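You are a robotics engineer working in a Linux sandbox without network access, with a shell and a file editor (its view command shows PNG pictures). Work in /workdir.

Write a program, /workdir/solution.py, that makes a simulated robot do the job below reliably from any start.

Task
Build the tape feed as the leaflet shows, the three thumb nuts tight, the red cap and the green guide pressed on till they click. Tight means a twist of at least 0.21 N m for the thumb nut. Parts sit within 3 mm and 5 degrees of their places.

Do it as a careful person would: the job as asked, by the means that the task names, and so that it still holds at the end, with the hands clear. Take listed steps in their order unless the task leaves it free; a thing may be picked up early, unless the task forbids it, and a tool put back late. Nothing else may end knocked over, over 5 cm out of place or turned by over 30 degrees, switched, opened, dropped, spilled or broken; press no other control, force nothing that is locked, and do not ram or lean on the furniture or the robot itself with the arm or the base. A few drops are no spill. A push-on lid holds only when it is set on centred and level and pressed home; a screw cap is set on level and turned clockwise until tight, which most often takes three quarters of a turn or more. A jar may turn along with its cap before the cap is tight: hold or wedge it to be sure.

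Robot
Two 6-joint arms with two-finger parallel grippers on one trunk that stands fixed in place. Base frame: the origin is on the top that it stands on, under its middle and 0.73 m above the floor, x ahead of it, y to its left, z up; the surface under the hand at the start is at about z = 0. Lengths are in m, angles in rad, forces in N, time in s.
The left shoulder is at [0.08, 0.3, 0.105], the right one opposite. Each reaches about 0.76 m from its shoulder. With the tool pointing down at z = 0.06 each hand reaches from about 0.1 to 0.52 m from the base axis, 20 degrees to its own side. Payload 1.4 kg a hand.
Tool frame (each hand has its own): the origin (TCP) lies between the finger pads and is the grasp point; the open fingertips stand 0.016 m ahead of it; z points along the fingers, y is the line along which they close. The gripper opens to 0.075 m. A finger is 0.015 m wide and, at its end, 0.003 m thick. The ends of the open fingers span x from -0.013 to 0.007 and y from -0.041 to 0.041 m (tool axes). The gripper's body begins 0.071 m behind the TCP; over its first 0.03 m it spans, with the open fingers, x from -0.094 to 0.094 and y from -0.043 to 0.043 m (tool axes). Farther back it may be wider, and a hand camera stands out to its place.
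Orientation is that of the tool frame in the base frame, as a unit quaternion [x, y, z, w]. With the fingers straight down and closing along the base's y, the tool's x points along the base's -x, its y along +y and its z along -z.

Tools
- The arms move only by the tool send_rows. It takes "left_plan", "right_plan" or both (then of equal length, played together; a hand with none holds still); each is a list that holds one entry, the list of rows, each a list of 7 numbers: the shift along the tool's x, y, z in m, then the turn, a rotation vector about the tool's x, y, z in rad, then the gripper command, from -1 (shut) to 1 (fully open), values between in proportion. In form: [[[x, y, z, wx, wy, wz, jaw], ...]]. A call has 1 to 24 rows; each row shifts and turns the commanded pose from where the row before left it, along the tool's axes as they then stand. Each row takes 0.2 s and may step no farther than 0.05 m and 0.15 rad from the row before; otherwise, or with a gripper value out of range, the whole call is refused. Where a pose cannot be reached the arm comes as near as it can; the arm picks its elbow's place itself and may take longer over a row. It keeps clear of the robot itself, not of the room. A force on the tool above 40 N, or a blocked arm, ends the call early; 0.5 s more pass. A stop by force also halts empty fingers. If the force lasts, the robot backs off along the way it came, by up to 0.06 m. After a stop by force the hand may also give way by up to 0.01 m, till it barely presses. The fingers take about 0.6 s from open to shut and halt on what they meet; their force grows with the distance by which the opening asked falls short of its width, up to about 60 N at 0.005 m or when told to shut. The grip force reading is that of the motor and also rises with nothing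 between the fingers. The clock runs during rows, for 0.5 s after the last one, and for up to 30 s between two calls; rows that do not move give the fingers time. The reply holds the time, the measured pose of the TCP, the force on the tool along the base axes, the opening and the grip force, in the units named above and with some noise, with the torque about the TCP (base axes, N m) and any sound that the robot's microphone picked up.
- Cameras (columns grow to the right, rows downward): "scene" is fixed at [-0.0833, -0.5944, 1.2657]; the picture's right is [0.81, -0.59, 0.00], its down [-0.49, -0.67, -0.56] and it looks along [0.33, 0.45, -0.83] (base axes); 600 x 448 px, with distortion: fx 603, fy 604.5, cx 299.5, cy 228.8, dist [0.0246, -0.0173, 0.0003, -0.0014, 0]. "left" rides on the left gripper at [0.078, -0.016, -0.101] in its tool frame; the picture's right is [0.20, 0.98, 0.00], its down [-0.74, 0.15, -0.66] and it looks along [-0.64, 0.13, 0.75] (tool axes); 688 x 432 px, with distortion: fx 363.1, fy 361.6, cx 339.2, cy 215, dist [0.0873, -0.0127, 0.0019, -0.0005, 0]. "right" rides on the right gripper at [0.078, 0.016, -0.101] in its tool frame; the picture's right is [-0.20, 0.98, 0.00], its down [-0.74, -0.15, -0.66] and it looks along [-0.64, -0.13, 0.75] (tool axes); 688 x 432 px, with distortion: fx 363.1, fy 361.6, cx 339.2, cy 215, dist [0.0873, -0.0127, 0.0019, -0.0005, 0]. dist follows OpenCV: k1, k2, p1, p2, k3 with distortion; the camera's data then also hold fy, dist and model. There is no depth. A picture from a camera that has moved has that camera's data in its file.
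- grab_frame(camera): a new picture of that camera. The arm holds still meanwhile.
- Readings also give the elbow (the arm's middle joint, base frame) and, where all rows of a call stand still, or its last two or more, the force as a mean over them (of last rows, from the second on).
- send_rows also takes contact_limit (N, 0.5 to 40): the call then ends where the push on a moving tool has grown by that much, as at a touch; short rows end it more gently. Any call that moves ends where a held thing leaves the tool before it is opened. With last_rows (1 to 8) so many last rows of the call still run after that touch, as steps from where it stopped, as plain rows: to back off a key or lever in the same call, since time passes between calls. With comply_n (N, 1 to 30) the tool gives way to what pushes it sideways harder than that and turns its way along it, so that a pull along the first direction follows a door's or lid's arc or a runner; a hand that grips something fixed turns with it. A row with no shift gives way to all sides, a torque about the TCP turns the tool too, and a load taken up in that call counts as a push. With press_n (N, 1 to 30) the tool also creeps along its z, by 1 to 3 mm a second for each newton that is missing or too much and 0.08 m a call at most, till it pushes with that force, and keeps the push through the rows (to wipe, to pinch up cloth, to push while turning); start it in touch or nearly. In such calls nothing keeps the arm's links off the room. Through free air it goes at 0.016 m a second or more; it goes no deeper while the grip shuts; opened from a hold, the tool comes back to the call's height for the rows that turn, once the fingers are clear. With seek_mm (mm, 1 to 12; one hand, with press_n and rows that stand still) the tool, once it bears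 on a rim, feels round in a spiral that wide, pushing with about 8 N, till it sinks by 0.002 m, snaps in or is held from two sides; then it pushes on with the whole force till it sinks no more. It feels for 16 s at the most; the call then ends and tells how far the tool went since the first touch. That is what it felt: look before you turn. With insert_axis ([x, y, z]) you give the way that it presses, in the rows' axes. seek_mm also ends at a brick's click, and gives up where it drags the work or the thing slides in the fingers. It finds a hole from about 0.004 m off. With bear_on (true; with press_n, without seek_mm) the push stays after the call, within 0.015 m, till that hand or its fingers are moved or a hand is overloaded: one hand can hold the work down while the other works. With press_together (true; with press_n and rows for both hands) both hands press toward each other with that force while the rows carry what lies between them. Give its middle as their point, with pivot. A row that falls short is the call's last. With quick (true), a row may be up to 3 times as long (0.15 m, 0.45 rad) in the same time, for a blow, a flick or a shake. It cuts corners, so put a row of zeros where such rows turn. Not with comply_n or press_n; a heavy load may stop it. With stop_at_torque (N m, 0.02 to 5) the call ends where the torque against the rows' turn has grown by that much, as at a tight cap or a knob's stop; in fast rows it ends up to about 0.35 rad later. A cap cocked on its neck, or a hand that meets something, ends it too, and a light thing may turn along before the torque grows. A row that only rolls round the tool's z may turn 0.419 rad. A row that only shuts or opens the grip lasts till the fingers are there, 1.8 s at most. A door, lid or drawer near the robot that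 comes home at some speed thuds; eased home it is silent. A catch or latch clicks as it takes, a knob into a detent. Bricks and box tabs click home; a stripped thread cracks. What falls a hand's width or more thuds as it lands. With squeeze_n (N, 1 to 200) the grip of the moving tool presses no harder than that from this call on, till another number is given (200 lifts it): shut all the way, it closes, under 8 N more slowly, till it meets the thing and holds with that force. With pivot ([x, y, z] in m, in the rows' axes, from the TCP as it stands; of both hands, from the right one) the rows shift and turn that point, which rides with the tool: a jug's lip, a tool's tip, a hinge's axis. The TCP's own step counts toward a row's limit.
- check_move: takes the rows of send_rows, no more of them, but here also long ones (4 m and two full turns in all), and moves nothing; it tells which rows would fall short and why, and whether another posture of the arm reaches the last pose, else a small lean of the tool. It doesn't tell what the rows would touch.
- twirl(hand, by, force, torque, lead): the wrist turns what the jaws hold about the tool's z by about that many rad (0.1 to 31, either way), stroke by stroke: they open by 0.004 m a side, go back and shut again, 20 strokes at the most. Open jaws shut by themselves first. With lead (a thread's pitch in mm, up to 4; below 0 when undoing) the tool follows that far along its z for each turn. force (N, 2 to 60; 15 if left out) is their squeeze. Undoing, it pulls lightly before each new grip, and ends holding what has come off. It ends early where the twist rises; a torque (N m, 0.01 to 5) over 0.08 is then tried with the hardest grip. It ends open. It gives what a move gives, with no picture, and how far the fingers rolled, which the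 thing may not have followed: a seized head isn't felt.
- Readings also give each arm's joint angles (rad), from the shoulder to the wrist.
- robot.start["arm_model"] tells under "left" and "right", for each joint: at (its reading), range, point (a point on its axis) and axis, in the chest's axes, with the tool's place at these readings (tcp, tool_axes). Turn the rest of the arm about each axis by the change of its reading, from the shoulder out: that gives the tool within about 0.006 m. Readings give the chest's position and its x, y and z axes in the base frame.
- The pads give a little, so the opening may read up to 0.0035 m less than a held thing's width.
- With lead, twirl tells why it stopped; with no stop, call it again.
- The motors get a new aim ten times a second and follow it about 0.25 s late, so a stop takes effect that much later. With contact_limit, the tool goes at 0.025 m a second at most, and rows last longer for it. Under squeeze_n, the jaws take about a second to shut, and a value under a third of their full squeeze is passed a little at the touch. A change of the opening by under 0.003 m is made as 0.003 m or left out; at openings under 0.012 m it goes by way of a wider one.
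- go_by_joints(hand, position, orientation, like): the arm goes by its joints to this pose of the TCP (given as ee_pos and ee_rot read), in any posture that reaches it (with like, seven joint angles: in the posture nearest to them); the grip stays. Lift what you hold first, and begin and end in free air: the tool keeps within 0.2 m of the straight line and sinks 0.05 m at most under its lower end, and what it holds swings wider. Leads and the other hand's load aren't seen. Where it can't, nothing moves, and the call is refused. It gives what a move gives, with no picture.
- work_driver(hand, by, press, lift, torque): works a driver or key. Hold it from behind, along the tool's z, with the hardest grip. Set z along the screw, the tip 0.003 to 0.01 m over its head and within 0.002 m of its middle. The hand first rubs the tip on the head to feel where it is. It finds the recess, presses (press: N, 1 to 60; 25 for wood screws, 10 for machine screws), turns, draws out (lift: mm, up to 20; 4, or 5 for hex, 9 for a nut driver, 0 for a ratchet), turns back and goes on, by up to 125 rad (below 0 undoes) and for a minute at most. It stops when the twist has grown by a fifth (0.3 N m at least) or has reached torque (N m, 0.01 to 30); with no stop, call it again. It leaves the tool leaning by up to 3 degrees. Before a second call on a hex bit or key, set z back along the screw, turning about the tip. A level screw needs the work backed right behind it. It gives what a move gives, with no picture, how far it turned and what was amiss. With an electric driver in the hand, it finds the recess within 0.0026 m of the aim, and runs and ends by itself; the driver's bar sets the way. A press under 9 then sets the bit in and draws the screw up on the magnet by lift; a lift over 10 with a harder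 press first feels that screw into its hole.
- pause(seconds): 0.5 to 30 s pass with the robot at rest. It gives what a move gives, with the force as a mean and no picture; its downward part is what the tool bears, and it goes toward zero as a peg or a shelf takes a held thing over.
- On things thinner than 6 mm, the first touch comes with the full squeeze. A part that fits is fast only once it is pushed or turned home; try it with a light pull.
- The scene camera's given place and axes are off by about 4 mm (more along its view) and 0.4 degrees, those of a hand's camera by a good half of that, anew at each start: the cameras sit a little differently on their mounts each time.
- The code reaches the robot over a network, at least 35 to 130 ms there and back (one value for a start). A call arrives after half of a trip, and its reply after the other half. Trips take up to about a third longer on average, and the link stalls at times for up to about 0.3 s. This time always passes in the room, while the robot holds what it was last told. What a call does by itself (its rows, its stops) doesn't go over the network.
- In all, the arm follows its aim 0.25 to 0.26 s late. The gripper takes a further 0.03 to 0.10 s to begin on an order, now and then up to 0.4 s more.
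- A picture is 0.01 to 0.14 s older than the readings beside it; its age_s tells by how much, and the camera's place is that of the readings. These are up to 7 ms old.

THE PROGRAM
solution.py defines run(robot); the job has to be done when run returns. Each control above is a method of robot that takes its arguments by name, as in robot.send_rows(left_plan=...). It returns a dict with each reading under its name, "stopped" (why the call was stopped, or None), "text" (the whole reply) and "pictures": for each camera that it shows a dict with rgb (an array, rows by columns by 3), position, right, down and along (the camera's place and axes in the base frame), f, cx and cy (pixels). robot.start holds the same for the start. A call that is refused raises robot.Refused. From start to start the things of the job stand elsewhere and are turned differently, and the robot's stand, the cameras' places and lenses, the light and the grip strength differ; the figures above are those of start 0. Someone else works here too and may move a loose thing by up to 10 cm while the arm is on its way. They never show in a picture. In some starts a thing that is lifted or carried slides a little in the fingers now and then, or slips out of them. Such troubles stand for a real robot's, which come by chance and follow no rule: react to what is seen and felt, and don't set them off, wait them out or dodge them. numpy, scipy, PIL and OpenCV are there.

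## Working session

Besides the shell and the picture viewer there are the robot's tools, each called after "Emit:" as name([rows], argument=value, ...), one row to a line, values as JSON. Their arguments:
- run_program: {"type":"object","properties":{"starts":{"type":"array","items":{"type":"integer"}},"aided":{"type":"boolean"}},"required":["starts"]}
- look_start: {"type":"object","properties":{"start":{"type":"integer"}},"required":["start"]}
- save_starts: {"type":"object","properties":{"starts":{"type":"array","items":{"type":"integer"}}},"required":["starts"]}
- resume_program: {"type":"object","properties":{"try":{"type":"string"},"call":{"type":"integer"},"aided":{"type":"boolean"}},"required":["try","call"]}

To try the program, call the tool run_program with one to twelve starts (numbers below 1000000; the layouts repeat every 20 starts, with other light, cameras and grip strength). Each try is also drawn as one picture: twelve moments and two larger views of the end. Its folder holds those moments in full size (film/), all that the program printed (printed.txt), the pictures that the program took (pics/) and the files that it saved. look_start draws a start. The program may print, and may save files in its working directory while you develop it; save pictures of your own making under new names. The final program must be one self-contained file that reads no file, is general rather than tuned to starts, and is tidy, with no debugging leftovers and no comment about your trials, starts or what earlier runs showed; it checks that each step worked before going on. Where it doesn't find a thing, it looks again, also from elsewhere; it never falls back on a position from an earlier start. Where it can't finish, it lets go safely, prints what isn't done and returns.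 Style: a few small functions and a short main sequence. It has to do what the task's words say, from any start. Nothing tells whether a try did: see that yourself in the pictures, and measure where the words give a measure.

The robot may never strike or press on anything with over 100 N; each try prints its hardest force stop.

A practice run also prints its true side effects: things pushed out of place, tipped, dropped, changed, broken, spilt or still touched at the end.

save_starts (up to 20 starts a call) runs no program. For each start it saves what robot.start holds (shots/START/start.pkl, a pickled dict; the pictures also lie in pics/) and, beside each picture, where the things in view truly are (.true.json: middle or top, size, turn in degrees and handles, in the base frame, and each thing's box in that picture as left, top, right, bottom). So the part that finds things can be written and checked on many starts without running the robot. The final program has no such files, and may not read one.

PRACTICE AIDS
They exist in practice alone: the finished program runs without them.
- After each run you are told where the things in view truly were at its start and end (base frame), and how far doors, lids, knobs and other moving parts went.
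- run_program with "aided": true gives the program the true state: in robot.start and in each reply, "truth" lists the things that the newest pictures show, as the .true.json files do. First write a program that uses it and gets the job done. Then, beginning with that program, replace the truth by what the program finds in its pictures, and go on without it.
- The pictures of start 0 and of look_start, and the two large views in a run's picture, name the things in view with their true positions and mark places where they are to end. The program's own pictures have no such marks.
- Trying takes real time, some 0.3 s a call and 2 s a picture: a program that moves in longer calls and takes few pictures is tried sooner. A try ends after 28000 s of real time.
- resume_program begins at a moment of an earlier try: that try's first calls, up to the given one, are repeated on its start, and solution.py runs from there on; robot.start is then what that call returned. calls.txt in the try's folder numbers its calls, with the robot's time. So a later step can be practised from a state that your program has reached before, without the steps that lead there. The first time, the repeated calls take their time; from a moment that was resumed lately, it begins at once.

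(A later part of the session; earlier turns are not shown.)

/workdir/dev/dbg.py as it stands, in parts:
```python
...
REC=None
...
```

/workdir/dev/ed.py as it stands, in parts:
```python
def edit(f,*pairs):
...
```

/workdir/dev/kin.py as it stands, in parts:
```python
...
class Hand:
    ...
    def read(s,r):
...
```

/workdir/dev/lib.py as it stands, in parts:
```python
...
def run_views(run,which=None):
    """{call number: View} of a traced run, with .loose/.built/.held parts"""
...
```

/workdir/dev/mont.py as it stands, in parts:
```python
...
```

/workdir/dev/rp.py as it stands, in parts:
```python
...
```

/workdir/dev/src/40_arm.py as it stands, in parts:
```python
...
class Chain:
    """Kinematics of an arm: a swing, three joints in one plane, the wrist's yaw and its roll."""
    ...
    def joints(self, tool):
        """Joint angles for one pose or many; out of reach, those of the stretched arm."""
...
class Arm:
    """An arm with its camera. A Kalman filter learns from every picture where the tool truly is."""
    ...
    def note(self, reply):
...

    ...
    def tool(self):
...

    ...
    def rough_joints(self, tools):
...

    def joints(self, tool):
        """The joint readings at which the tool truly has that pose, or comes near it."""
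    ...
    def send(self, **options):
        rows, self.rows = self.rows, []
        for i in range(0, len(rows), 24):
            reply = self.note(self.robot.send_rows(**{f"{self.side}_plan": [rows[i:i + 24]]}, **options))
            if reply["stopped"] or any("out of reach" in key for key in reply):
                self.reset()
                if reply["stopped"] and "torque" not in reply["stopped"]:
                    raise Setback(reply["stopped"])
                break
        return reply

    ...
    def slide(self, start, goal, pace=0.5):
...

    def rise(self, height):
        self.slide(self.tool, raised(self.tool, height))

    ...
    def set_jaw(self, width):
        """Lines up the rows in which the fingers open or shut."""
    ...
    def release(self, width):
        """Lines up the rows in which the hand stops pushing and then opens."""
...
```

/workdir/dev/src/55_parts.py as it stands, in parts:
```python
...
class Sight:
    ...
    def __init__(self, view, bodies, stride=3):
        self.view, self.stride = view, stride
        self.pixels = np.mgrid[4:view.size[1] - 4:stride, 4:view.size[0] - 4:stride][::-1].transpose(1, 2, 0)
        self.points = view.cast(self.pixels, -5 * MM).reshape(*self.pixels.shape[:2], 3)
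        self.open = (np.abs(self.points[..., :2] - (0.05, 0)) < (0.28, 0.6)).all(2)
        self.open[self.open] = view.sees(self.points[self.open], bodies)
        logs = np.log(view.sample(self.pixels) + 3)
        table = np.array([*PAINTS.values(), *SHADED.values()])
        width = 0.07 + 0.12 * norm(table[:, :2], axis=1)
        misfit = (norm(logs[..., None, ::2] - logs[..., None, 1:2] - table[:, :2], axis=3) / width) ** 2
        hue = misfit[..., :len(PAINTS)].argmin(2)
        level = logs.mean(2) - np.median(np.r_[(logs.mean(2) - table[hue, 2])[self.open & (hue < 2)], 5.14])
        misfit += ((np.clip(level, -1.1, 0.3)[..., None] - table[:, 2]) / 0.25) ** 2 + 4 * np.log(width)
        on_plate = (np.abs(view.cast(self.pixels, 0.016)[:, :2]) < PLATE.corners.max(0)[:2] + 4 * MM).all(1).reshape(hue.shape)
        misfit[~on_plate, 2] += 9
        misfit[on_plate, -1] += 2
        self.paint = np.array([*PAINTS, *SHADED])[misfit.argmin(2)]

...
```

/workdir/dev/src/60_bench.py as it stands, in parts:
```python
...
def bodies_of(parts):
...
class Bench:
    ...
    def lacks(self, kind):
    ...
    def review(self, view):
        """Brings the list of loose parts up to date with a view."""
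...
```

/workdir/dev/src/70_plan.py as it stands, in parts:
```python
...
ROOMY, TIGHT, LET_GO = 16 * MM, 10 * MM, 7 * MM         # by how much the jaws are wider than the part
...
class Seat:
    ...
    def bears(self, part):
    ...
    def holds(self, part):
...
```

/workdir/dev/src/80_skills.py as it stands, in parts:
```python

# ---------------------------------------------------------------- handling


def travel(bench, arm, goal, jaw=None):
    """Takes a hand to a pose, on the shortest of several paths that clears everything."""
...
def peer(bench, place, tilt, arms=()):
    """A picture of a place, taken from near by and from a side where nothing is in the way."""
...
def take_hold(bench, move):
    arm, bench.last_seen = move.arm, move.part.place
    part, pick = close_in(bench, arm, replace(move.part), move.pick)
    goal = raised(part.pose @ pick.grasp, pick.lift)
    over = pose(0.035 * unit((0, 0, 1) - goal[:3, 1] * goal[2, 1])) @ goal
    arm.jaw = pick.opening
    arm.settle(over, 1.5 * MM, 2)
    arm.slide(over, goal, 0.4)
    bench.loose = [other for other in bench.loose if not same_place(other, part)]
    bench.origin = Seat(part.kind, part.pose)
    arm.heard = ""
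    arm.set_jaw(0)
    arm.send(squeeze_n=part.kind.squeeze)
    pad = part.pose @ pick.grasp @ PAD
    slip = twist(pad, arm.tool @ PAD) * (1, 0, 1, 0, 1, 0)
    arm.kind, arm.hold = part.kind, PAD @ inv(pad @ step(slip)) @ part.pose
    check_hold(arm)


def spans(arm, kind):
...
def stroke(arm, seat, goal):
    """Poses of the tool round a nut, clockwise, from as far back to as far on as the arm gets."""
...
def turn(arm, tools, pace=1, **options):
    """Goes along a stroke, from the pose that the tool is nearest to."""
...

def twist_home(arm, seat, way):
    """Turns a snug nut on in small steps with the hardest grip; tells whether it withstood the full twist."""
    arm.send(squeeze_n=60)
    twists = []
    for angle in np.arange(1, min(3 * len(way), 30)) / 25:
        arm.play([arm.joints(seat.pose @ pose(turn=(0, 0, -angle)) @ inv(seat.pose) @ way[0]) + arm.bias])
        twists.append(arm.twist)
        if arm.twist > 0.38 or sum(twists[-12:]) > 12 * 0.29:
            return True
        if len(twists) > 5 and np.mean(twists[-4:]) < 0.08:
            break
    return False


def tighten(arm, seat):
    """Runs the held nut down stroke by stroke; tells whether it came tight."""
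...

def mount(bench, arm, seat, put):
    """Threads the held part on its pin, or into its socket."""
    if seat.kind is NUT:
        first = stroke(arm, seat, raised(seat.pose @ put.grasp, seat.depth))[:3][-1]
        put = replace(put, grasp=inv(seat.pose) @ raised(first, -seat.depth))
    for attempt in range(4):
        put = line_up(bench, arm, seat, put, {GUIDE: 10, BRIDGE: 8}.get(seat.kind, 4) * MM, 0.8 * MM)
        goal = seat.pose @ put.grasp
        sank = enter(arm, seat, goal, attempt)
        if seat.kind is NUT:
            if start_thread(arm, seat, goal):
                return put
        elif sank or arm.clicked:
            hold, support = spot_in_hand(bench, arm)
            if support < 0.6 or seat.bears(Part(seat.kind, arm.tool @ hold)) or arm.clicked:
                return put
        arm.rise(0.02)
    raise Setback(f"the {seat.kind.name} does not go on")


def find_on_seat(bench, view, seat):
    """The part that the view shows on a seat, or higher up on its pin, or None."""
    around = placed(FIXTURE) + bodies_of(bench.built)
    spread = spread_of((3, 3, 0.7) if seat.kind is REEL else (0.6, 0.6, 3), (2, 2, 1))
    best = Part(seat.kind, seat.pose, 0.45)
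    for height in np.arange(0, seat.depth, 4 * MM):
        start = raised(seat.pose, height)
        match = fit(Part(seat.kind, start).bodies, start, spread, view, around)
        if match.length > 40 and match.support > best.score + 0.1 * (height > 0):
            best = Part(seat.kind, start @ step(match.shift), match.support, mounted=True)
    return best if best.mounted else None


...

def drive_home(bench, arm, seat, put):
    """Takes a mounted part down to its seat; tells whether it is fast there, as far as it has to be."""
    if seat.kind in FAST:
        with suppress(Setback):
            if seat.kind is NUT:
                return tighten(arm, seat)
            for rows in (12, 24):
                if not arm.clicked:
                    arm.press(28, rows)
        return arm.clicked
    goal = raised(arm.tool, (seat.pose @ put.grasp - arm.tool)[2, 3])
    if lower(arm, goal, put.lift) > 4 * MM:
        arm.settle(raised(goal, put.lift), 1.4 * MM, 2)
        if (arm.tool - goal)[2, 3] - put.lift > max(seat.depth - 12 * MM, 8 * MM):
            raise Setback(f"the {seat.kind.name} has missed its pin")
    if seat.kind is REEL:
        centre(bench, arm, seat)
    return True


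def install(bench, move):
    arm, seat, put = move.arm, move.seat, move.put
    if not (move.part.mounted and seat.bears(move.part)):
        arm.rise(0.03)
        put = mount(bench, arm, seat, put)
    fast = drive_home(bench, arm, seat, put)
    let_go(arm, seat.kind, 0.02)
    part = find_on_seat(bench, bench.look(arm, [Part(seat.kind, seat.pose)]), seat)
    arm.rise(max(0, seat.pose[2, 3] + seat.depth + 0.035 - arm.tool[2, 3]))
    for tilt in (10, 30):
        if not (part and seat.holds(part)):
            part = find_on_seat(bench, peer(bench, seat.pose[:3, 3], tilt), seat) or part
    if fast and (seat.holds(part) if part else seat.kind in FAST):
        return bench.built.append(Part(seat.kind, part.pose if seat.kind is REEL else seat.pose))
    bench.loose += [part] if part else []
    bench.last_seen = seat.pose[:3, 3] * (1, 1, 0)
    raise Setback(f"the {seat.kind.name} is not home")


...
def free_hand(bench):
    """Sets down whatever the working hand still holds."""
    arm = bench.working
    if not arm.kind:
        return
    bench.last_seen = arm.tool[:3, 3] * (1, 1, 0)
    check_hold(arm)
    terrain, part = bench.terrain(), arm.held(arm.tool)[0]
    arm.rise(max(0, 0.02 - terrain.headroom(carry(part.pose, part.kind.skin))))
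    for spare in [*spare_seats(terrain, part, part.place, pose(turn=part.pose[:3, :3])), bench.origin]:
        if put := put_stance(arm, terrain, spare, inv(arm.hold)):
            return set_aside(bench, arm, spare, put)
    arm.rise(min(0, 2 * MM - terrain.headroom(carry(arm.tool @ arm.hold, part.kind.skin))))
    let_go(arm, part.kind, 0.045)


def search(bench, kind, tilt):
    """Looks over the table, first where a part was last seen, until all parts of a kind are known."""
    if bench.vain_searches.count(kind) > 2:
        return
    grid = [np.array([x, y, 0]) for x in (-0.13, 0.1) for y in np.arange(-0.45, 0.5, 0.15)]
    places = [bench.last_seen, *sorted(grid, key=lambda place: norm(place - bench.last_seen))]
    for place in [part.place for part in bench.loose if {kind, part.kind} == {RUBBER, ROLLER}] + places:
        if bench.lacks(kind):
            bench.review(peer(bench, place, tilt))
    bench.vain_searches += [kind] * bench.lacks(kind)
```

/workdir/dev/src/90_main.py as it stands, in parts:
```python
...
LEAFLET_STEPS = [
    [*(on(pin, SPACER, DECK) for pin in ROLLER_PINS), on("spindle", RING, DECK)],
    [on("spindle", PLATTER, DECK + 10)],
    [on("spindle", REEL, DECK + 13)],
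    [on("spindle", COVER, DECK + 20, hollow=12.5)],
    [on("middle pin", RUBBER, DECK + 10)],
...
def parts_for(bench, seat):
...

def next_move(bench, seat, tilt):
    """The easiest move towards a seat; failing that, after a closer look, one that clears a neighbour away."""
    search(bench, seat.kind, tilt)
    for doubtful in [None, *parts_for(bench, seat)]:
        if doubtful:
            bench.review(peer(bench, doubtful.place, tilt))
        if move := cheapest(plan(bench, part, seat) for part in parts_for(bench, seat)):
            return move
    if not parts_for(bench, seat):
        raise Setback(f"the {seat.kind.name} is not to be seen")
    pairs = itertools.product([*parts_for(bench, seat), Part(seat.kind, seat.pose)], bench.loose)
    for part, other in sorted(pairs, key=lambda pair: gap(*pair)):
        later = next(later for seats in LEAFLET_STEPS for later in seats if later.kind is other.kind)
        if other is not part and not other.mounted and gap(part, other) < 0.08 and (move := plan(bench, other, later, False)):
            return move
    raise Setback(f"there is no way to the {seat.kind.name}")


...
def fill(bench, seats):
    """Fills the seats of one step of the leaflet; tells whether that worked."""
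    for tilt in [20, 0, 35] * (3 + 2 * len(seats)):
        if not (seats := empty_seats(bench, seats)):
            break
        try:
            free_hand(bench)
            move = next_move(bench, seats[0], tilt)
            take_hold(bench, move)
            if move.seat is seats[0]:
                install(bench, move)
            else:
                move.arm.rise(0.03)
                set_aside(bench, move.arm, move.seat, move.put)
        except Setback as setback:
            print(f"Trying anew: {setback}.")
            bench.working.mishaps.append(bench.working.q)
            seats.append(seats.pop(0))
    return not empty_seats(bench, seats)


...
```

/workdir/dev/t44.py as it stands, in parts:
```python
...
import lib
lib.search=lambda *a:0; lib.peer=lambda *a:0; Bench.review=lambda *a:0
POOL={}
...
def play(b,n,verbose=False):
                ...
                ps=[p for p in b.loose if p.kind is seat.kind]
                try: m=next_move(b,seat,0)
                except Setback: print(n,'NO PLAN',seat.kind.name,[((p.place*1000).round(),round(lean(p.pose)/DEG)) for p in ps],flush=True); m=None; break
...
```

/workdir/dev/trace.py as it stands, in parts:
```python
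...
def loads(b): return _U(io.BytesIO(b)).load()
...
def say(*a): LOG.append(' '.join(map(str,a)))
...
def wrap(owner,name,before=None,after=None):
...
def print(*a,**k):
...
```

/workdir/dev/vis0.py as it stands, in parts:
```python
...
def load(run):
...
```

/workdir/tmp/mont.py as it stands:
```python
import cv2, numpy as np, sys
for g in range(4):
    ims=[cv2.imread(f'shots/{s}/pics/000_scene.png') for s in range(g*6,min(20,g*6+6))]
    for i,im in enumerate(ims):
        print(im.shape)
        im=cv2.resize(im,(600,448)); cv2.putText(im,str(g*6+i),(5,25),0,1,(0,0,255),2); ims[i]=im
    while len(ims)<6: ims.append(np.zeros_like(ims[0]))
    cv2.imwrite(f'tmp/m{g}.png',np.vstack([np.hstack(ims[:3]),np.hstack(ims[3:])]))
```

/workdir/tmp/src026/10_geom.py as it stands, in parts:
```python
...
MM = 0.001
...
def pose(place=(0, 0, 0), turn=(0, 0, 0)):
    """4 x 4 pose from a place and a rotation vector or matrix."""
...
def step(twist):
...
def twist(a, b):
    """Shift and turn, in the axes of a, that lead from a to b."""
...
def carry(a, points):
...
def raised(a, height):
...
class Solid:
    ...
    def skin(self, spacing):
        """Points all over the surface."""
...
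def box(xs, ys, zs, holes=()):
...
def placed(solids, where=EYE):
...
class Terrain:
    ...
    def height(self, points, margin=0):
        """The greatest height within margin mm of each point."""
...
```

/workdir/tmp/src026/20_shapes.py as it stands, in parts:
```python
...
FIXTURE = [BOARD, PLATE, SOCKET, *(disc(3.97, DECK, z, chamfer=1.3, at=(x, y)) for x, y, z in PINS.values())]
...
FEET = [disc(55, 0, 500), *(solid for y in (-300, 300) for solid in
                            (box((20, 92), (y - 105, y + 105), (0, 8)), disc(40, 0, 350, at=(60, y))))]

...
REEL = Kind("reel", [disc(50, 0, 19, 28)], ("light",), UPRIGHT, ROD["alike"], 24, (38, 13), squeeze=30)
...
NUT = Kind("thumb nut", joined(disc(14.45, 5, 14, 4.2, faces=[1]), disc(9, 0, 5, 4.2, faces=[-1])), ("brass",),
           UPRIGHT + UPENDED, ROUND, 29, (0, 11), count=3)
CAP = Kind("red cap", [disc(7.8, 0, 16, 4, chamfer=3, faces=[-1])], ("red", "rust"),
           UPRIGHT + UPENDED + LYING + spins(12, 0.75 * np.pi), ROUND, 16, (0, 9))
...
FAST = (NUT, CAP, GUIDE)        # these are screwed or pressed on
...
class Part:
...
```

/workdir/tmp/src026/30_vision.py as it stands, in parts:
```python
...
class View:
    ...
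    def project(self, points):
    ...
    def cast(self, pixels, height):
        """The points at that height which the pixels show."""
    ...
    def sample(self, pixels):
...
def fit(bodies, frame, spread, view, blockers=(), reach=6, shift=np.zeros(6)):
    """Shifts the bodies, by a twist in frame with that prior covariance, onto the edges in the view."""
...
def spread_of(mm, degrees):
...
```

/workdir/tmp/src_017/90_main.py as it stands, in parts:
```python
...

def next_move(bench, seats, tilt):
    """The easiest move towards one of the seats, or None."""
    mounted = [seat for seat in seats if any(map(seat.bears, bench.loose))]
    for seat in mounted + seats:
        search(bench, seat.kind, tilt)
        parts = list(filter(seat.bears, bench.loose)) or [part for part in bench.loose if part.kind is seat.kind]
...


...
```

View /workdir/tmp/b.png

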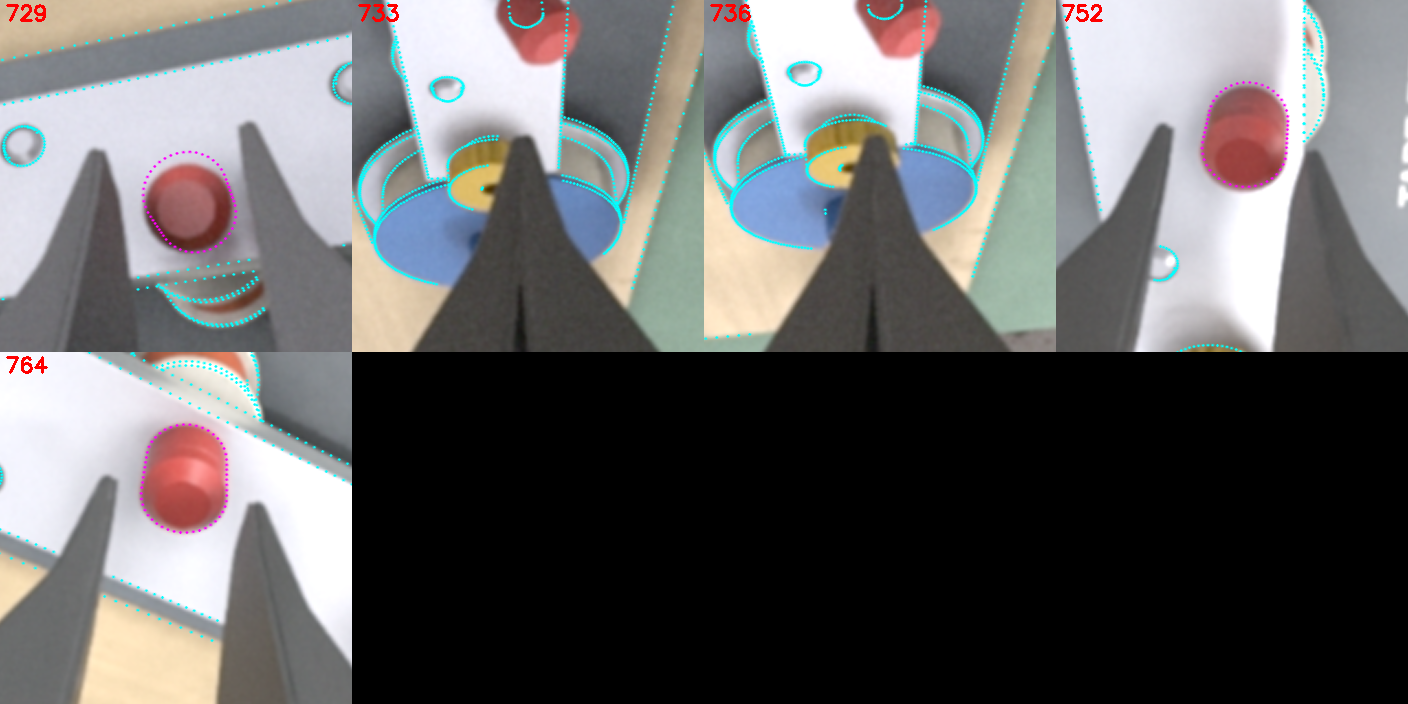

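```bash
cd /workdir/dev; export OMP_NUM_THREADS=1 OPENBLAS_NUM_THREADS=1; grep -A5 "^#692" ../runs/027_start90/log.txt | cut -c1-170; cat > t46.py <<'E'
from rp import *
run=glob.glob('/workdir/runs/027_start94*')[0]
V=run_views(run,[729,733,736]); seat=LEAFLET_STEPS[-1][1]
for n,v in V.items():
    around=placed(FIXTURE)+bodies_of(v.built)
    for h in (0,.002,.004,.008):
        st=raised(seat.pose,h); m=fit(Part(CAP,st).bodies,st,spread_of((.6,.6,3),(2,2,1)),v,around); print(n,h,m.shift[:3]*1000,'sup %.2f len %.0f'%(m.support,m.length))
    px=v.project(carry(raised(seat.pose,.002),CAP.skin[::20]*.7)); c=np.log(v.sample(px[None])[0]); print(px.mean(0),np.percentile(c[:,::2]-c[:,1:2],[10,50,90],axis=0).T)
run=glob.glob('/workdir/runs/027_start90*')[0]
st=pickle.load(open(run+'/states.pkl','rb')); d=loads(st[692]); x=d['arms'][1]; a=Arm.__new__(Arm); a.__dict__.update(x); a.chain=Chain.__new__(Chain); a.chain.__dict__.update(x['chain'])
s,log=pickle.load(open(run+'/rec.pkl','rb'))
for n in (697,698,699): a.note(log[n-1][2]); a.command=a.q; print(n,a.tool[:3,3]*1000,a.tool[:3,2])
E
python3 t46.py; Z=.012 python3 sv.py 027_start90 110 2.2 691 696
```

```text
#692 t1587 wall2556 thumb nut cost 0.8 right at [   0. -118.] yaw 90 lean 15 lift 0.0 op 45 sl 0.40 | at [   0. -118.] yaw 90 lean 15 lift 0.0 op 45 sl 0.40  MOUNTED
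  #696 align [-0.   0.2 -0.   0.3 -0.9  0.1] sup 0.82 len 2323
  close: moved [0. 0. 0.] score 0.72 lift 0.0 op 45 est-true [0.1 0.1 0.1] tilt 0/0
     settle x1 [ 0.4 -0.4 -0. ] bias [-0.4 -2.   3.3 -3.3  0.   0. ]
Trying anew: the thumb nut is not in the fingers.
  #701 PEER [   0.1 -117.9   74.1] 20
729 0 [-0.49  0.43 -3.69] sup 0.75 len 79
729 0.002 [-0.22  0.44 -0.53] sup 0.40 len 138
729 0.004 [-0.35  0.36 -1.95] sup 0.41 len 139
729 0.008 [-0.62  0.25 -4.71] sup 0.37 len 140
[343.19 190.65] [[ 0.64  0.7   1.02]
 [-0.06 -0.    0.01]]
733 0 [-0.39  0.09  2.88] sup 0.34 len 120
733 0.002 [-0.41  0.01  1.07] sup 0.36 len 120
733 0.004 [-0.43 -0.06 -0.73] sup 0.40 len 120
733 0.008 [-0.44 -0.2  -4.43] sup 0.35 len 120
[339.22 111.8 ] [[ 0.92  0.96  1.04]
 [-0.06 -0.    0.01]]
736 0 [-0.3   0.05  2.38] sup 0.29 len 122
736 0.002 [-0.33 -0.01  0.59] sup 0.29 len 122
736 0.004 [-0.38 -0.06 -1.17] sup 0.34 len 122
736 0.008 [-0.35 -0.11 -3.01] sup 0.16 len 122
[342.37 108.4 ] [[ 0.89  0.96  1.  ]
 [-0.06 -0.02  0.01]]
697 [  -0.49 -120.46  123.3 ] [ 0.    0.25 -0.97]
698 [  -0.71 -121.23   82.83] [-0.    0.25 -0.97]
699 [  -0.92 -121.23   82.78] [-0.    0.25 -0.97]
```

View /workdir/tmp/a.png

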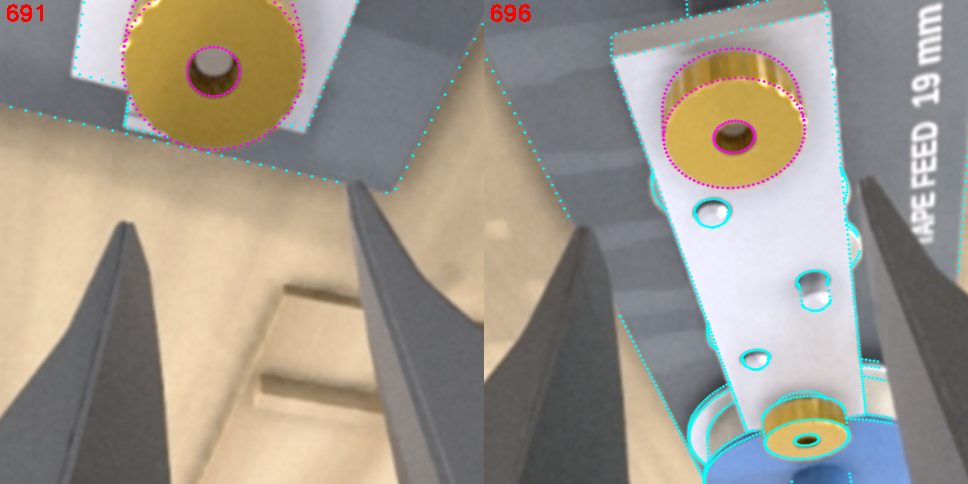

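```bash
cd /workdir/dev; export OMP_NUM_THREADS=1 OPENBLAS_NUM_THREADS=1; cat > t47.py <<'E'
# grip error statistics and observed joint friction
from lib import *
import re
for run in sorted(sum((glob.glob('/workdir/runs/'+p+'*') for p in sys.argv[1:]),[])):
    side=None; E={'left':[],'right':[]}
    for l in open(run+'/log.txt'):
        if l.startswith('#'): side='left' if ' left at' in l else 'right'; lift=0
        m=re.search(r'close: .* lift ([\d.]+)',l)
        if m: lift=float(m[1])
        m=re.search(r'hold-nominal \[(.*?)\]',l)
        if m: E[side].append(np.array(m[1].split(),float)-(0,0,lift))
    start,log=pickle.load(open(run+'/rec.pkl','rb')); out=''
    for h in E:
        ch=Chain(start['arm_model'][h],start['chest position']); cmd=None; R=[]
        for nm,k,r in log:
            if isinstance(r,str) or nm=='grab_frame': continue
            if nm=='go_by_joints' and k['hand']==h: cmd=pose(k['position'],Rotation.from_quat(k['orientation']).as_matrix()); fresh=True
            elif h+'_plan' in k and cmd is not None:
                qs=[ch.joints(cmd)]
                for row in k[h+'_plan'][0]: cmd=cmd@step(np.array(row[:6])); qs.append(ch.joints(cmd))
                q=ch.joints(pose(r[h+'_ee_pos'],Rotation.from_quat(r[h+'_ee_rot']).as_matrix()))
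                if fresh and len(qs)<25 and len(qs)>5 and not r['stopped']:
                    d=qs[-1]-qs[-4]; R.append(np.where(np.abs(d)>.02,(qs[-1]-q)*np.sign(d),np.nan))
                fresh=len(qs)==25
        z=np.array(E[h]).reshape(-1,3)[:,2]
        out+=' | %s z %+.1f sd %.1f min %+.1f lag %s'%(h[0],z.mean(),z.std(),z.min(),np.round(np.nanmedian(R,0)*1000,1))
    print(run[-11:],out)
E
python3 t47.py 026 027 2>/dev/null
```

```text
026_start60  | l z -1.4 sd 1.3 min -3.0 lag [0.8 8.  7.  5.8 nan nan] | r z -1.4 sd 0.9 min -2.5 lag [3.  nan 4.  5.4 nan nan]
026_start61  | l z -0.7 sd 2.0 min -2.9 lag [ 1.9 12.4  7.5  4.8  nan  nan] | r z -1.1 sd 1.2 min -2.7 lag [1.4 7.6 8.3 8.4 nan nan]
026_start72  | l z -0.9 sd 1.9 min -4.6 lag [-0.3 10.9  5.8  2.4  nan  nan] | r z -0.2 sd 0.7 min -1.1 lag [2.4 nan 6.4 3.1 nan nan]
026_start73  | l z -1.4 sd 1.4 min -3.8 lag [2.2 2.5 4.7 5.1 nan nan] | r z -0.2 sd 1.1 min -2.3 lag [-2.8  5.8  5.5  4.4  nan  nan]
026_start75  | l z -0.1 sd 3.5 min -4.6 lag [ 6.7 11.5  5.8  7.   nan  nan] | r z -0.3 sd 1.0 min -2.1 lag [4.9 6.4 7.8 8.5 nan nan]
026_start76  | l z -1.4 sd 2.2 min -5.7 lag [11.6  nan  5.3  3.3  nan  nan] | r z -1.3 sd 1.4 min -5.0 lag [3.  7.6 7.6 7.  nan nan]
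026_start77  | l z +0.1 sd 1.8 min -2.4 lag [ 3.8 17.8  3.6  5.4  nan  nan] | r z -0.4 sd 0.5 min -1.1 lag [2.9 0.8 6.9 6.5 nan nan]
026_start79  | l z +0.7 sd 2.9 min -5.2 lag [-3.9 22.5  0.4 -1.3  nan  nan] | r z -1.1 sd 1.4 min -3.4 lag [-4.  13.1  6.9  7.1  nan  nan]
027_start80  | l z -0.3 sd 1.0 min -2.6 lag [-0.6  8.4  5.2  4.   nan  nan] | r z -0.7 sd 1.6 min -4.4 lag [-3.7  7.5  6.8  7.3  nan  nan]
027_start85  | l z -0.5 sd 1.4 min -4.3 lag [11.7 20.   5.1  4.8  nan  nan] | r z +0.0 sd 1.3 min -1.5 lag [-3.9  3.8  9.7  6.3  nan  nan]
027_start87  | l z -0.6 sd 2.3 min -5.3 lag [ 1.4 11.8  3.1  3.3  nan  nan] | r z -0.4 sd 0.8 min -1.8 lag [ 3.3  3.9 -4.2 -0.3  nan  nan]
027_start89  | l z -1.2 sd 1.6 min -4.5 lag [0.3 6.9 2.7 2.  nan nan] | r z +0.7 sd 1.5 min -0.8 lag [-11.    7.7   3.5  -0.3   nan   nan]
027_start90  | l z -1.3 sd 1.9 min -3.4 lag [ 0.9 16.7  7.8  5.3  nan  nan] | r z -0.6 sd 1.9 min -3.6 lag [2.9 7.  7.9 4.  nan nan]
027_start92  | l z +0.1 sd 1.3 min -2.8 lag [1.4 6.5 6.9 4.6 nan nan] | r z -0.2 sd 1.1 min -2.4 lag [-5.9  8.5  5.8  3.4  nan  nan]
027_start94  | l z -0.5 sd 2.0 min -4.5 lag [-10.   14.2  10.2   6.4   nan   nan] | r z -1.8 sd 3.6 min -9.0 lag [-1.7  6.6 11.3  9.7  nan  nan]
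027_start97  | l z -0.1 sd 2.8 min -4.1 lag [ 4.9 15.9  6.7  6.4  nan  nan] | r z -0.2 sd 1.8 min -4.6 lag [3.3 4.9 5.  4.  nan nan]
```

```bash
cd /workdir/dev; export OMP_NUM_THREADS=1 OPENBLAS_NUM_THREADS=1; cat > t48.py <<'E'
from rp import *
run=glob.glob('/workdir/runs/'+sys.argv[1]+'*')[0]; last=None
for b in pickle.load(open(run+'/views.pkl','rb')):
    d=loads(b); s=[tuple((P[:3,3]*1000).round().astype(int).tolist()) for k,P in d['loose'] if k.name==sys.argv[2]]
    key=sorted(tuple(np.array(x)//15) for x in s)
    if key!=last: print(d['n'],d['side'],s); last=key
E
python3 t48.py 027_start89 sleeve | head -30; grep -n "PEER" ../runs/027_start89/log.txt | head -12
```

```text
34 right [(-50, -238, 28), (171, -226, 34)]
84 left [(-50, -238, 28), (172, -225, 34)]
207 right [(172, -225, 34), (-50, -238, 28), (-17, 54, 29)]
226 right [(167, -227, 34), (-50, -238, 28), (-17, 54, 29)]
274 right [(167, -227, 34), (-50, -238, 28), (-17, 54, 29), (-195, -421, 8), (-195, -465, 8)]
298 left [(-17, 54, 29), (-195, -421, 8), (-195, -465, 8)]
320 left [(-195, -423, 8), (-17, 54, 29)]
332 left [(-195, -393, 8), (-195, -423, 8), (-17, 54, 29)]
359 left [(-195, -392, 8), (-17, 54, 29)]
387 left [(-195, -392, 8)]
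397 left [(-196, -393, 8)]
398 left [(-195, -393, 8)]
404 left [(-197, -393, 8)]
408 left [(-194, -393, 8)]
1:  #30 PEER [-11. -48.   0.] 20
3:  #34 PEER [-11. -48.   0.] 20
152:  #248 PEER [ -23.3 -408.9    0. ] 20
162:  #261 PEER [  -3.1 -452.2    0. ] 35
192:  #308 PEER [-17.   53.7  28.8] 0
194:  #311 PEER [-195.  -421.3    7.8] 0
196:  #312 PEER [-194.8 -464.6    7.8] 0
199:  #313 PEER [-195.  -421.3    7.8] 35
201:  #317 PEER [-194.8 -464.6    7.8] 35
203:  #320 PEER [-17.   53.7  28.8] 35
206:  #324 PEER [-195.3 -422.8    8.2] 20
208:  #328 PEER [-17.   53.7  28.8] 20
```

```bash
cd /workdir/dev; export OMP_NUM_THREADS=1 OPENBLAS_NUM_THREADS=1; grep -n "align" ../runs/027_start89/log.txt | awk -F'#' '{print $2}' | awk '$1>195 && $1<296 {printf "%s ", $1}'; python3 sv.py 027_start89 0 1 203 267 291 320
```

```text
200 207 211 215 219 226 231 235 239 251 254 264 267 274 279 283 291 Traceback (most recent call last):
  File "/workdir/dev/sv.py", line 6, in <module>
    v=V[n]; allb=placed(FIXTURE)+bodies_of(v.built)
      ~^^^
KeyError: 203
```

View /workdir/tmp/a.png

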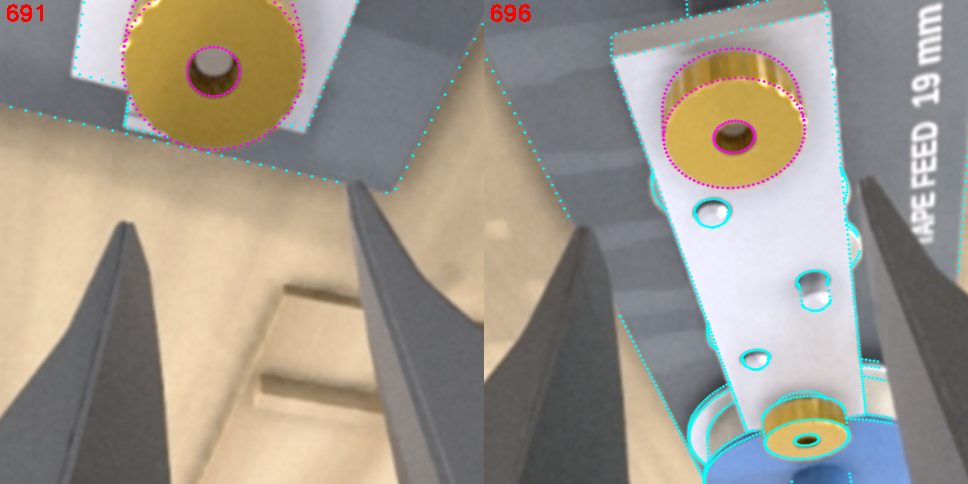

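```bash
cd /workdir/dev; export OMP_NUM_THREADS=1 OPENBLAS_NUM_THREADS=1; python3 sv.py 027_start89 0 1 200 267 291 317
```

```text
(no output)
```

View /workdir/tmp/a.png

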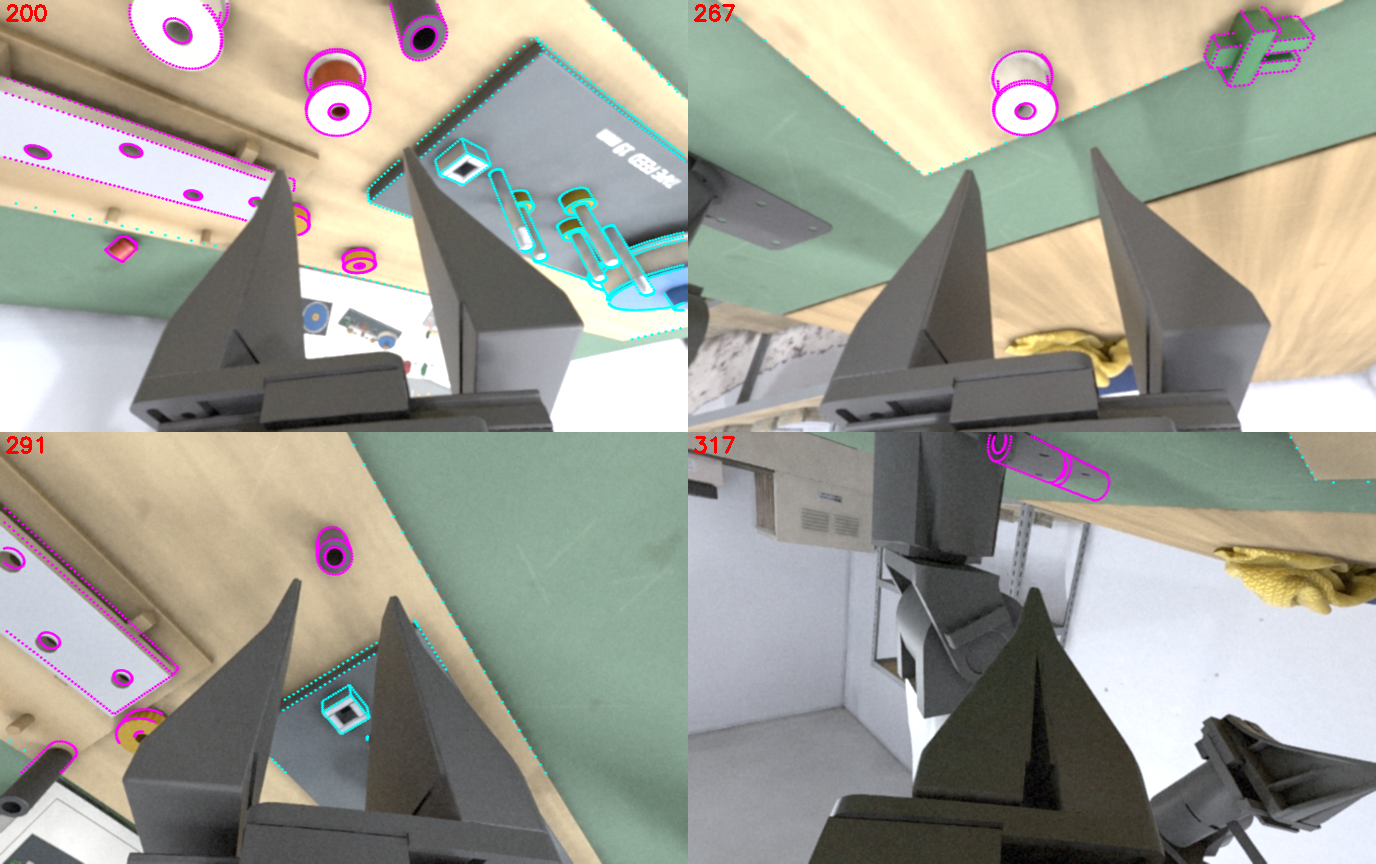

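```bash
cd /workdir/dev; export OMP_NUM_THREADS=1 OPENBLAS_NUM_THREADS=1; cat > /tmp/e.py <<'E'
from ed import edit
import re
edit('20_shapes.py',("box((20, 92), (y - 105, y + 105), (0, 8))","box((10, 110), (y - 115, y + 115), (0, 10))"))
edit('55_parts.py',
("""        self.open = (np.abs(self.points[..., :2] - (0.05, 0)) < (0.28, 0.6)).all(2)
""","""        self.open = (np.abs(view.cast(self.pixels, 0.035)[:, :2] - (0.05, 0)) < (0.28, 0.6)).all(1).reshape(self.pixels.shape[:2])
"""))
edit('40_arm.py',
("""    def rise(self, height):
""","""    def reach(self, start, goal):
        \"\"\"Slides to a pose in two legs; the short second one makes up for what the first one missed.\"\"\"
        near = start @ step(0.75 * twist(start, goal))
        self.slide(start, near, 0.4)
        miss = pose((near - self.tool)[:3, 3].clip(-5 * MM, 5 * MM))
        self.slide(miss @ near, miss @ goal, 0.4)

    def rise(self, height):
"""),
("""                if reply["stopped"] and "torque" not in reply["stopped"]:
""","""                if reply["stopped"]:
"""))
s=open('src/80_skills.py').read()
a=s.index('def twist_home('); b=s.index('def mount(')
s=s[:a]+'''def tighten(arm, seat, free):
    """Runs the held nut down, by free poses at once and then in steps that shrink as the twist grows.

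    Tells whether it came tight. The twist is read at rest; the fewer readings, the higher they have to be.
    """
    tools = seat.pose @ NUT.alike @ NUT.grasps[1, 0]
    way = stroke(arm, seat, tools[np.abs(arm.rough_joints(tools) - arm.q).max(1).argmin()])
    twists, at = [0.25], len(way)
    for _ in range(120):
        if at == len(way):
            arm.release(NUT.width * MM + ROOMY)
            turn(arm, way[::-1], 3)
            arm.set_jaw(0)
            at = 1
        steps = min(max(free, int(np.clip(4.8 - 12 * twists[-1], 1, 4))), len(way) - at)
        at, free = at + steps, free - steps
        turn(arm, way[:at], 3)
        twists.append(arm.twist)
        if not spans(arm, NUT):
            break
        if any(sum(twists[-n:]) > 0.27 * n + 0.11 * n ** 0.5 for n in (1, 2, 4, 8)):
            return True
    return False


'''+s[b:]
a=s.index('def search(')
s=s[:a]+'''def search(bench, seats, tilt):
    """Looks for the first seat's parts, first where one was last seen; pauses whenever all of them are known."""
    kind, last = seats[0].kind, np.r_[bench.last_seen[:2], bench.ground.height(bench.last_seen, 10)]
    pins = [seat for seat in seats if seat.kind is kind]
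    places = [last, *(part.place for part in bench.loose if part.kind.solids is kind.solids)]
    if bench.vain_searches.count(kind) <= 2 * bench.lacks(kind):
        grid = [np.array([x, y, 0]) for x in (-0.13, 0.1) for y in np.arange(-0.45, 0.5, 0.15)]
        places += sorted([seat.pose[:3, 3] for seat in pins] + grid, key=lambda place: norm(place - last))
    for place in places:
        if not bench.lacks(kind):
            yield
        view = peer(bench, place, tilt)
        for seat in pins:
            if norm((place - seat.pose[:3, 3])[:2]) < 0.02 and not any(map(seat.covers, bench.loose)):
                bench.loose += filter(None, [find_on_seat(bench, view, seat)])
        bench.review(view)
    bench.vain_searches.append(kind)
    yield
'''
open('src/80_skills.py','w').write(s)
edit('80_skills.py',
("    arm.slide(over, goal, 0.4)\n","    arm.reach(over, goal)\n"),
("def drive_home(bench, arm, seat, put):","def drive_home(bench, arm, seat, put, fresh):"),
("return tighten(arm, seat)","return tighten(arm, seat, FREE_RUN * fresh)"),
("""    if not (move.part.mounted and seat.bears(move.part)):
""","""    if fresh := not (move.part.mounted and seat.bears(move.part)):
"""),
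("drive_home(bench, arm, seat, put)\n    let_go","drive_home(bench, arm, seat, put, fresh)\n    let_go"),
("""        if not (part and seat.holds(part)):
""","""        if not (fast and arm.clicked or part and seat.holds(part)):
"""),
("""    if fast and (seat.holds(part) if part else seat.kind in FAST):
""","""    if fast and (arm.clicked or (seat.holds(part) if part else seat.kind is NUT)):
"""),
("Part(seat.kind, part.pose if seat.kind is REEL else seat.pose))","Part(seat.kind, part.pose if part and seat.kind is REEL else seat.pose))"),
("bench.last_seen = seat.pose[:3, 3] * (1, 1, 0)","bench.last_seen = seat.pose[:3, 3]"),
("bench.last_seen = arm.tool[:3, 3] * (1, 1, 0)","bench.last_seen = arm.tool[:3, 3]"),
("else (0.6, 0.6, 3), (2, 2, 1))","else (0.6, 0.6, 3), (6, 6, 1) if seat.kind is CAP else (2, 2, 1))"),
("if match.length > 40 and match.support >","if match.length > 40 and height + match.shift[2] > -2.5 * MM and match.support >"),
("# ---------------------------------------------------------------- handling\n","""# ---------------------------------------------------------------- handling

FREE_RUN = 240      # poses of a stroke, an eighth of a radian apart, that a nut just started surely turns freely
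"""))
edit('90_main.py',
("""def next_move(bench, seat, tilt):
    \"\"\"The easiest move towards a seat; failing that, after a closer look, one that clears a neighbour away.\"\"\"
    search(bench, seat.kind, tilt)
    for doubtful in [None, *parts_for(bench, seat)]:
        if doubtful:
            bench.review(peer(bench, doubtful.place, tilt))
""","""def next_move(bench, seats, tilt):
    \"\"\"The easiest move towards the first seat; failing that, after a search, one that clears a neighbour away.\"\"\"
    seat = seats[0]
    for _ in search(bench, seats, tilt):
"""),
("next_move(bench, seats[0], tilt)","next_move(bench, seats, tilt)"))
t=open('trace.py').read()
t=re.sub(r"wrap\(None,'twist_home'.*\n","",t)
t=re.sub(r"wrap\(None,'tighten'.*\n","""wrap(None,'tighten',lambda arm,*a:setattr(arm,'n2',len(REC.log)),lambda r,arm,*a: say('  #%d tight'%REC.n,r,[x[2][arm.side+'_torque'][2] for x in REC.log[arm.n2:] if x[2][arm.side+'_width']<.031]))\n""",t)
open('trace.py','w').write(t)
for f in('t14.py','t44.py'):
    t=open(f).read().replace("lib.search=lambda *a:0","lib.search=lambda *a:[0]").replace("next_move(b,seat,0)","next_move(b,[seat],0)"); open(f,'w').write(t)
E
PYTHONPATH=. python3 /tmp/e.py; sed -i 's/(2,2,1)),v,around/(6,6,1)),v,around/' t46.py; python3 t46.py | head -15; grep -n "options" src/*.py | cut -c1-150
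```

```text
729 0 [-0.56  0.39 -3.4 ] sup 0.72 len 80
729 0.002 [-0.71  0.35 -4.97] sup 0.72 len 80
729 0.004 [-0.28  0.3  -1.87] sup 0.41 len 140
729 0.008 [-0.52  0.25 -4.56] sup 0.42 len 142
[343.19 190.65] [[ 0.64  0.7   1.02]
 [-0.06 -0.    0.01]]
733 0 [-0.37  0.11  2.94] sup 0.43 len 120
733 0.002 [-0.36  0.04  1.14] sup 0.42 len 120
733 0.004 [-0.35 -0.03 -0.69] sup 0.40 len 120
733 0.008 [-0.31 -0.18 -4.36] sup 0.37 len 120
[339.22 111.8 ] [[ 0.92  0.96  1.04]
 [-0.06 -0.    0.01]]
736 0 [-0.29  0.06  2.41] sup 0.30 len 122
736 0.002 [-0.33  0.01  0.66] sup 0.36 len 122
736 0.004 [-0.37 -0.05 -1.15] sup 0.37 len 122
src/40_arm.py:192:    def send(self, **options):
src/40_arm.py:195:            reply = self.note(self.robot.send_rows(**{f"{self.side}_plan": [rows[i:i + 24]]}, **options))
src/40_arm.py:203:    def play(self, aims, pace=1.0, **options):
src/40_arm.py:205:        return self.send(**options)
src/40_arm.py:216:    def follow(self, tools, pace=1.0, **options):
src/40_arm.py:223:        return self.send(**options)
src/70_plan.py:117:    def easiest(goal, options):
src/70_plan.py:119:                        for (arm, _, n), pick, put in options if pick and put)
src/80_skills.py:193:def turn(arm, tools, pace=1, **options):
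src/80_skills.py:196:    return arm.follow([arm.tool, *tools[::-pace][::-1]], pace, quick=pace > 1, **options)
```

```bash
cd /workdir; ls; ls dev dev/src; wc -l dev/src/*.py; cat dev/build.sh; cat tmp/tail_full.py
```

```text
dev
pics
runs
shots
solution.py
start0
tmp
dev:
ba.pkl
ba.py
ba2.py
ba3.json
ba3.py
ba4.py
build.sh
calls.py
dbg.py
e1.py
e2.py
ed.py
fingers.py
fit0.py
grip.py
kin.py
lib.py
mont.py
rp.py
smoke.py
src
st.py
sv.py
t1.py
t10.py
t11.py
t12.py
t13.py
t14.py
t15.py
t16.py
t17.py
t18.py
t19.py
t2.py
t20.py
t21.py
t22.py
t23.py
t24.py
t25.py
t26.py
t27.py
t28.py
t29.py
t3.py
t30.py
t31.py
t32.py
t33.py
t34.py
t35.py
t36.py
t4.py
t40.py
t41.py
t42.py
t43.py
t44.py
t45.py
t46.py
t47.py
t48.py
t5.py
t6.py
t7.py
t8.py
t9.py
trace.py
vis0.py
x1.py
x2.py
x3.py
x4.py

dev/src:
00_head.py
10_geom.py
20_shapes.py
30_vision.py
40_arm.py
50_find.py
55_parts.py
60_bench.py
70_plan.py
80_skills.py
90_main.py
   13 dev/src/00_head.py
  164 dev/src/10_geom.py
  114 dev/src/20_shapes.py
  126 dev/src/30_vision.py
  275 dev/src/40_arm.py
   44 dev/src/50_find.py
  142 dev/src/55_parts.py
  100 dev/src/60_bench.py
  139 dev/src/70_plan.py
  353 dev/src/80_skills.py
   83 dev/src/90_main.py
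 1553 total
#!/bin/bash
# build.sh [tail files...]  -> solution.py
cd /workdir; cat dev/src/*.py "$@" > solution.py
WALL=2700
```

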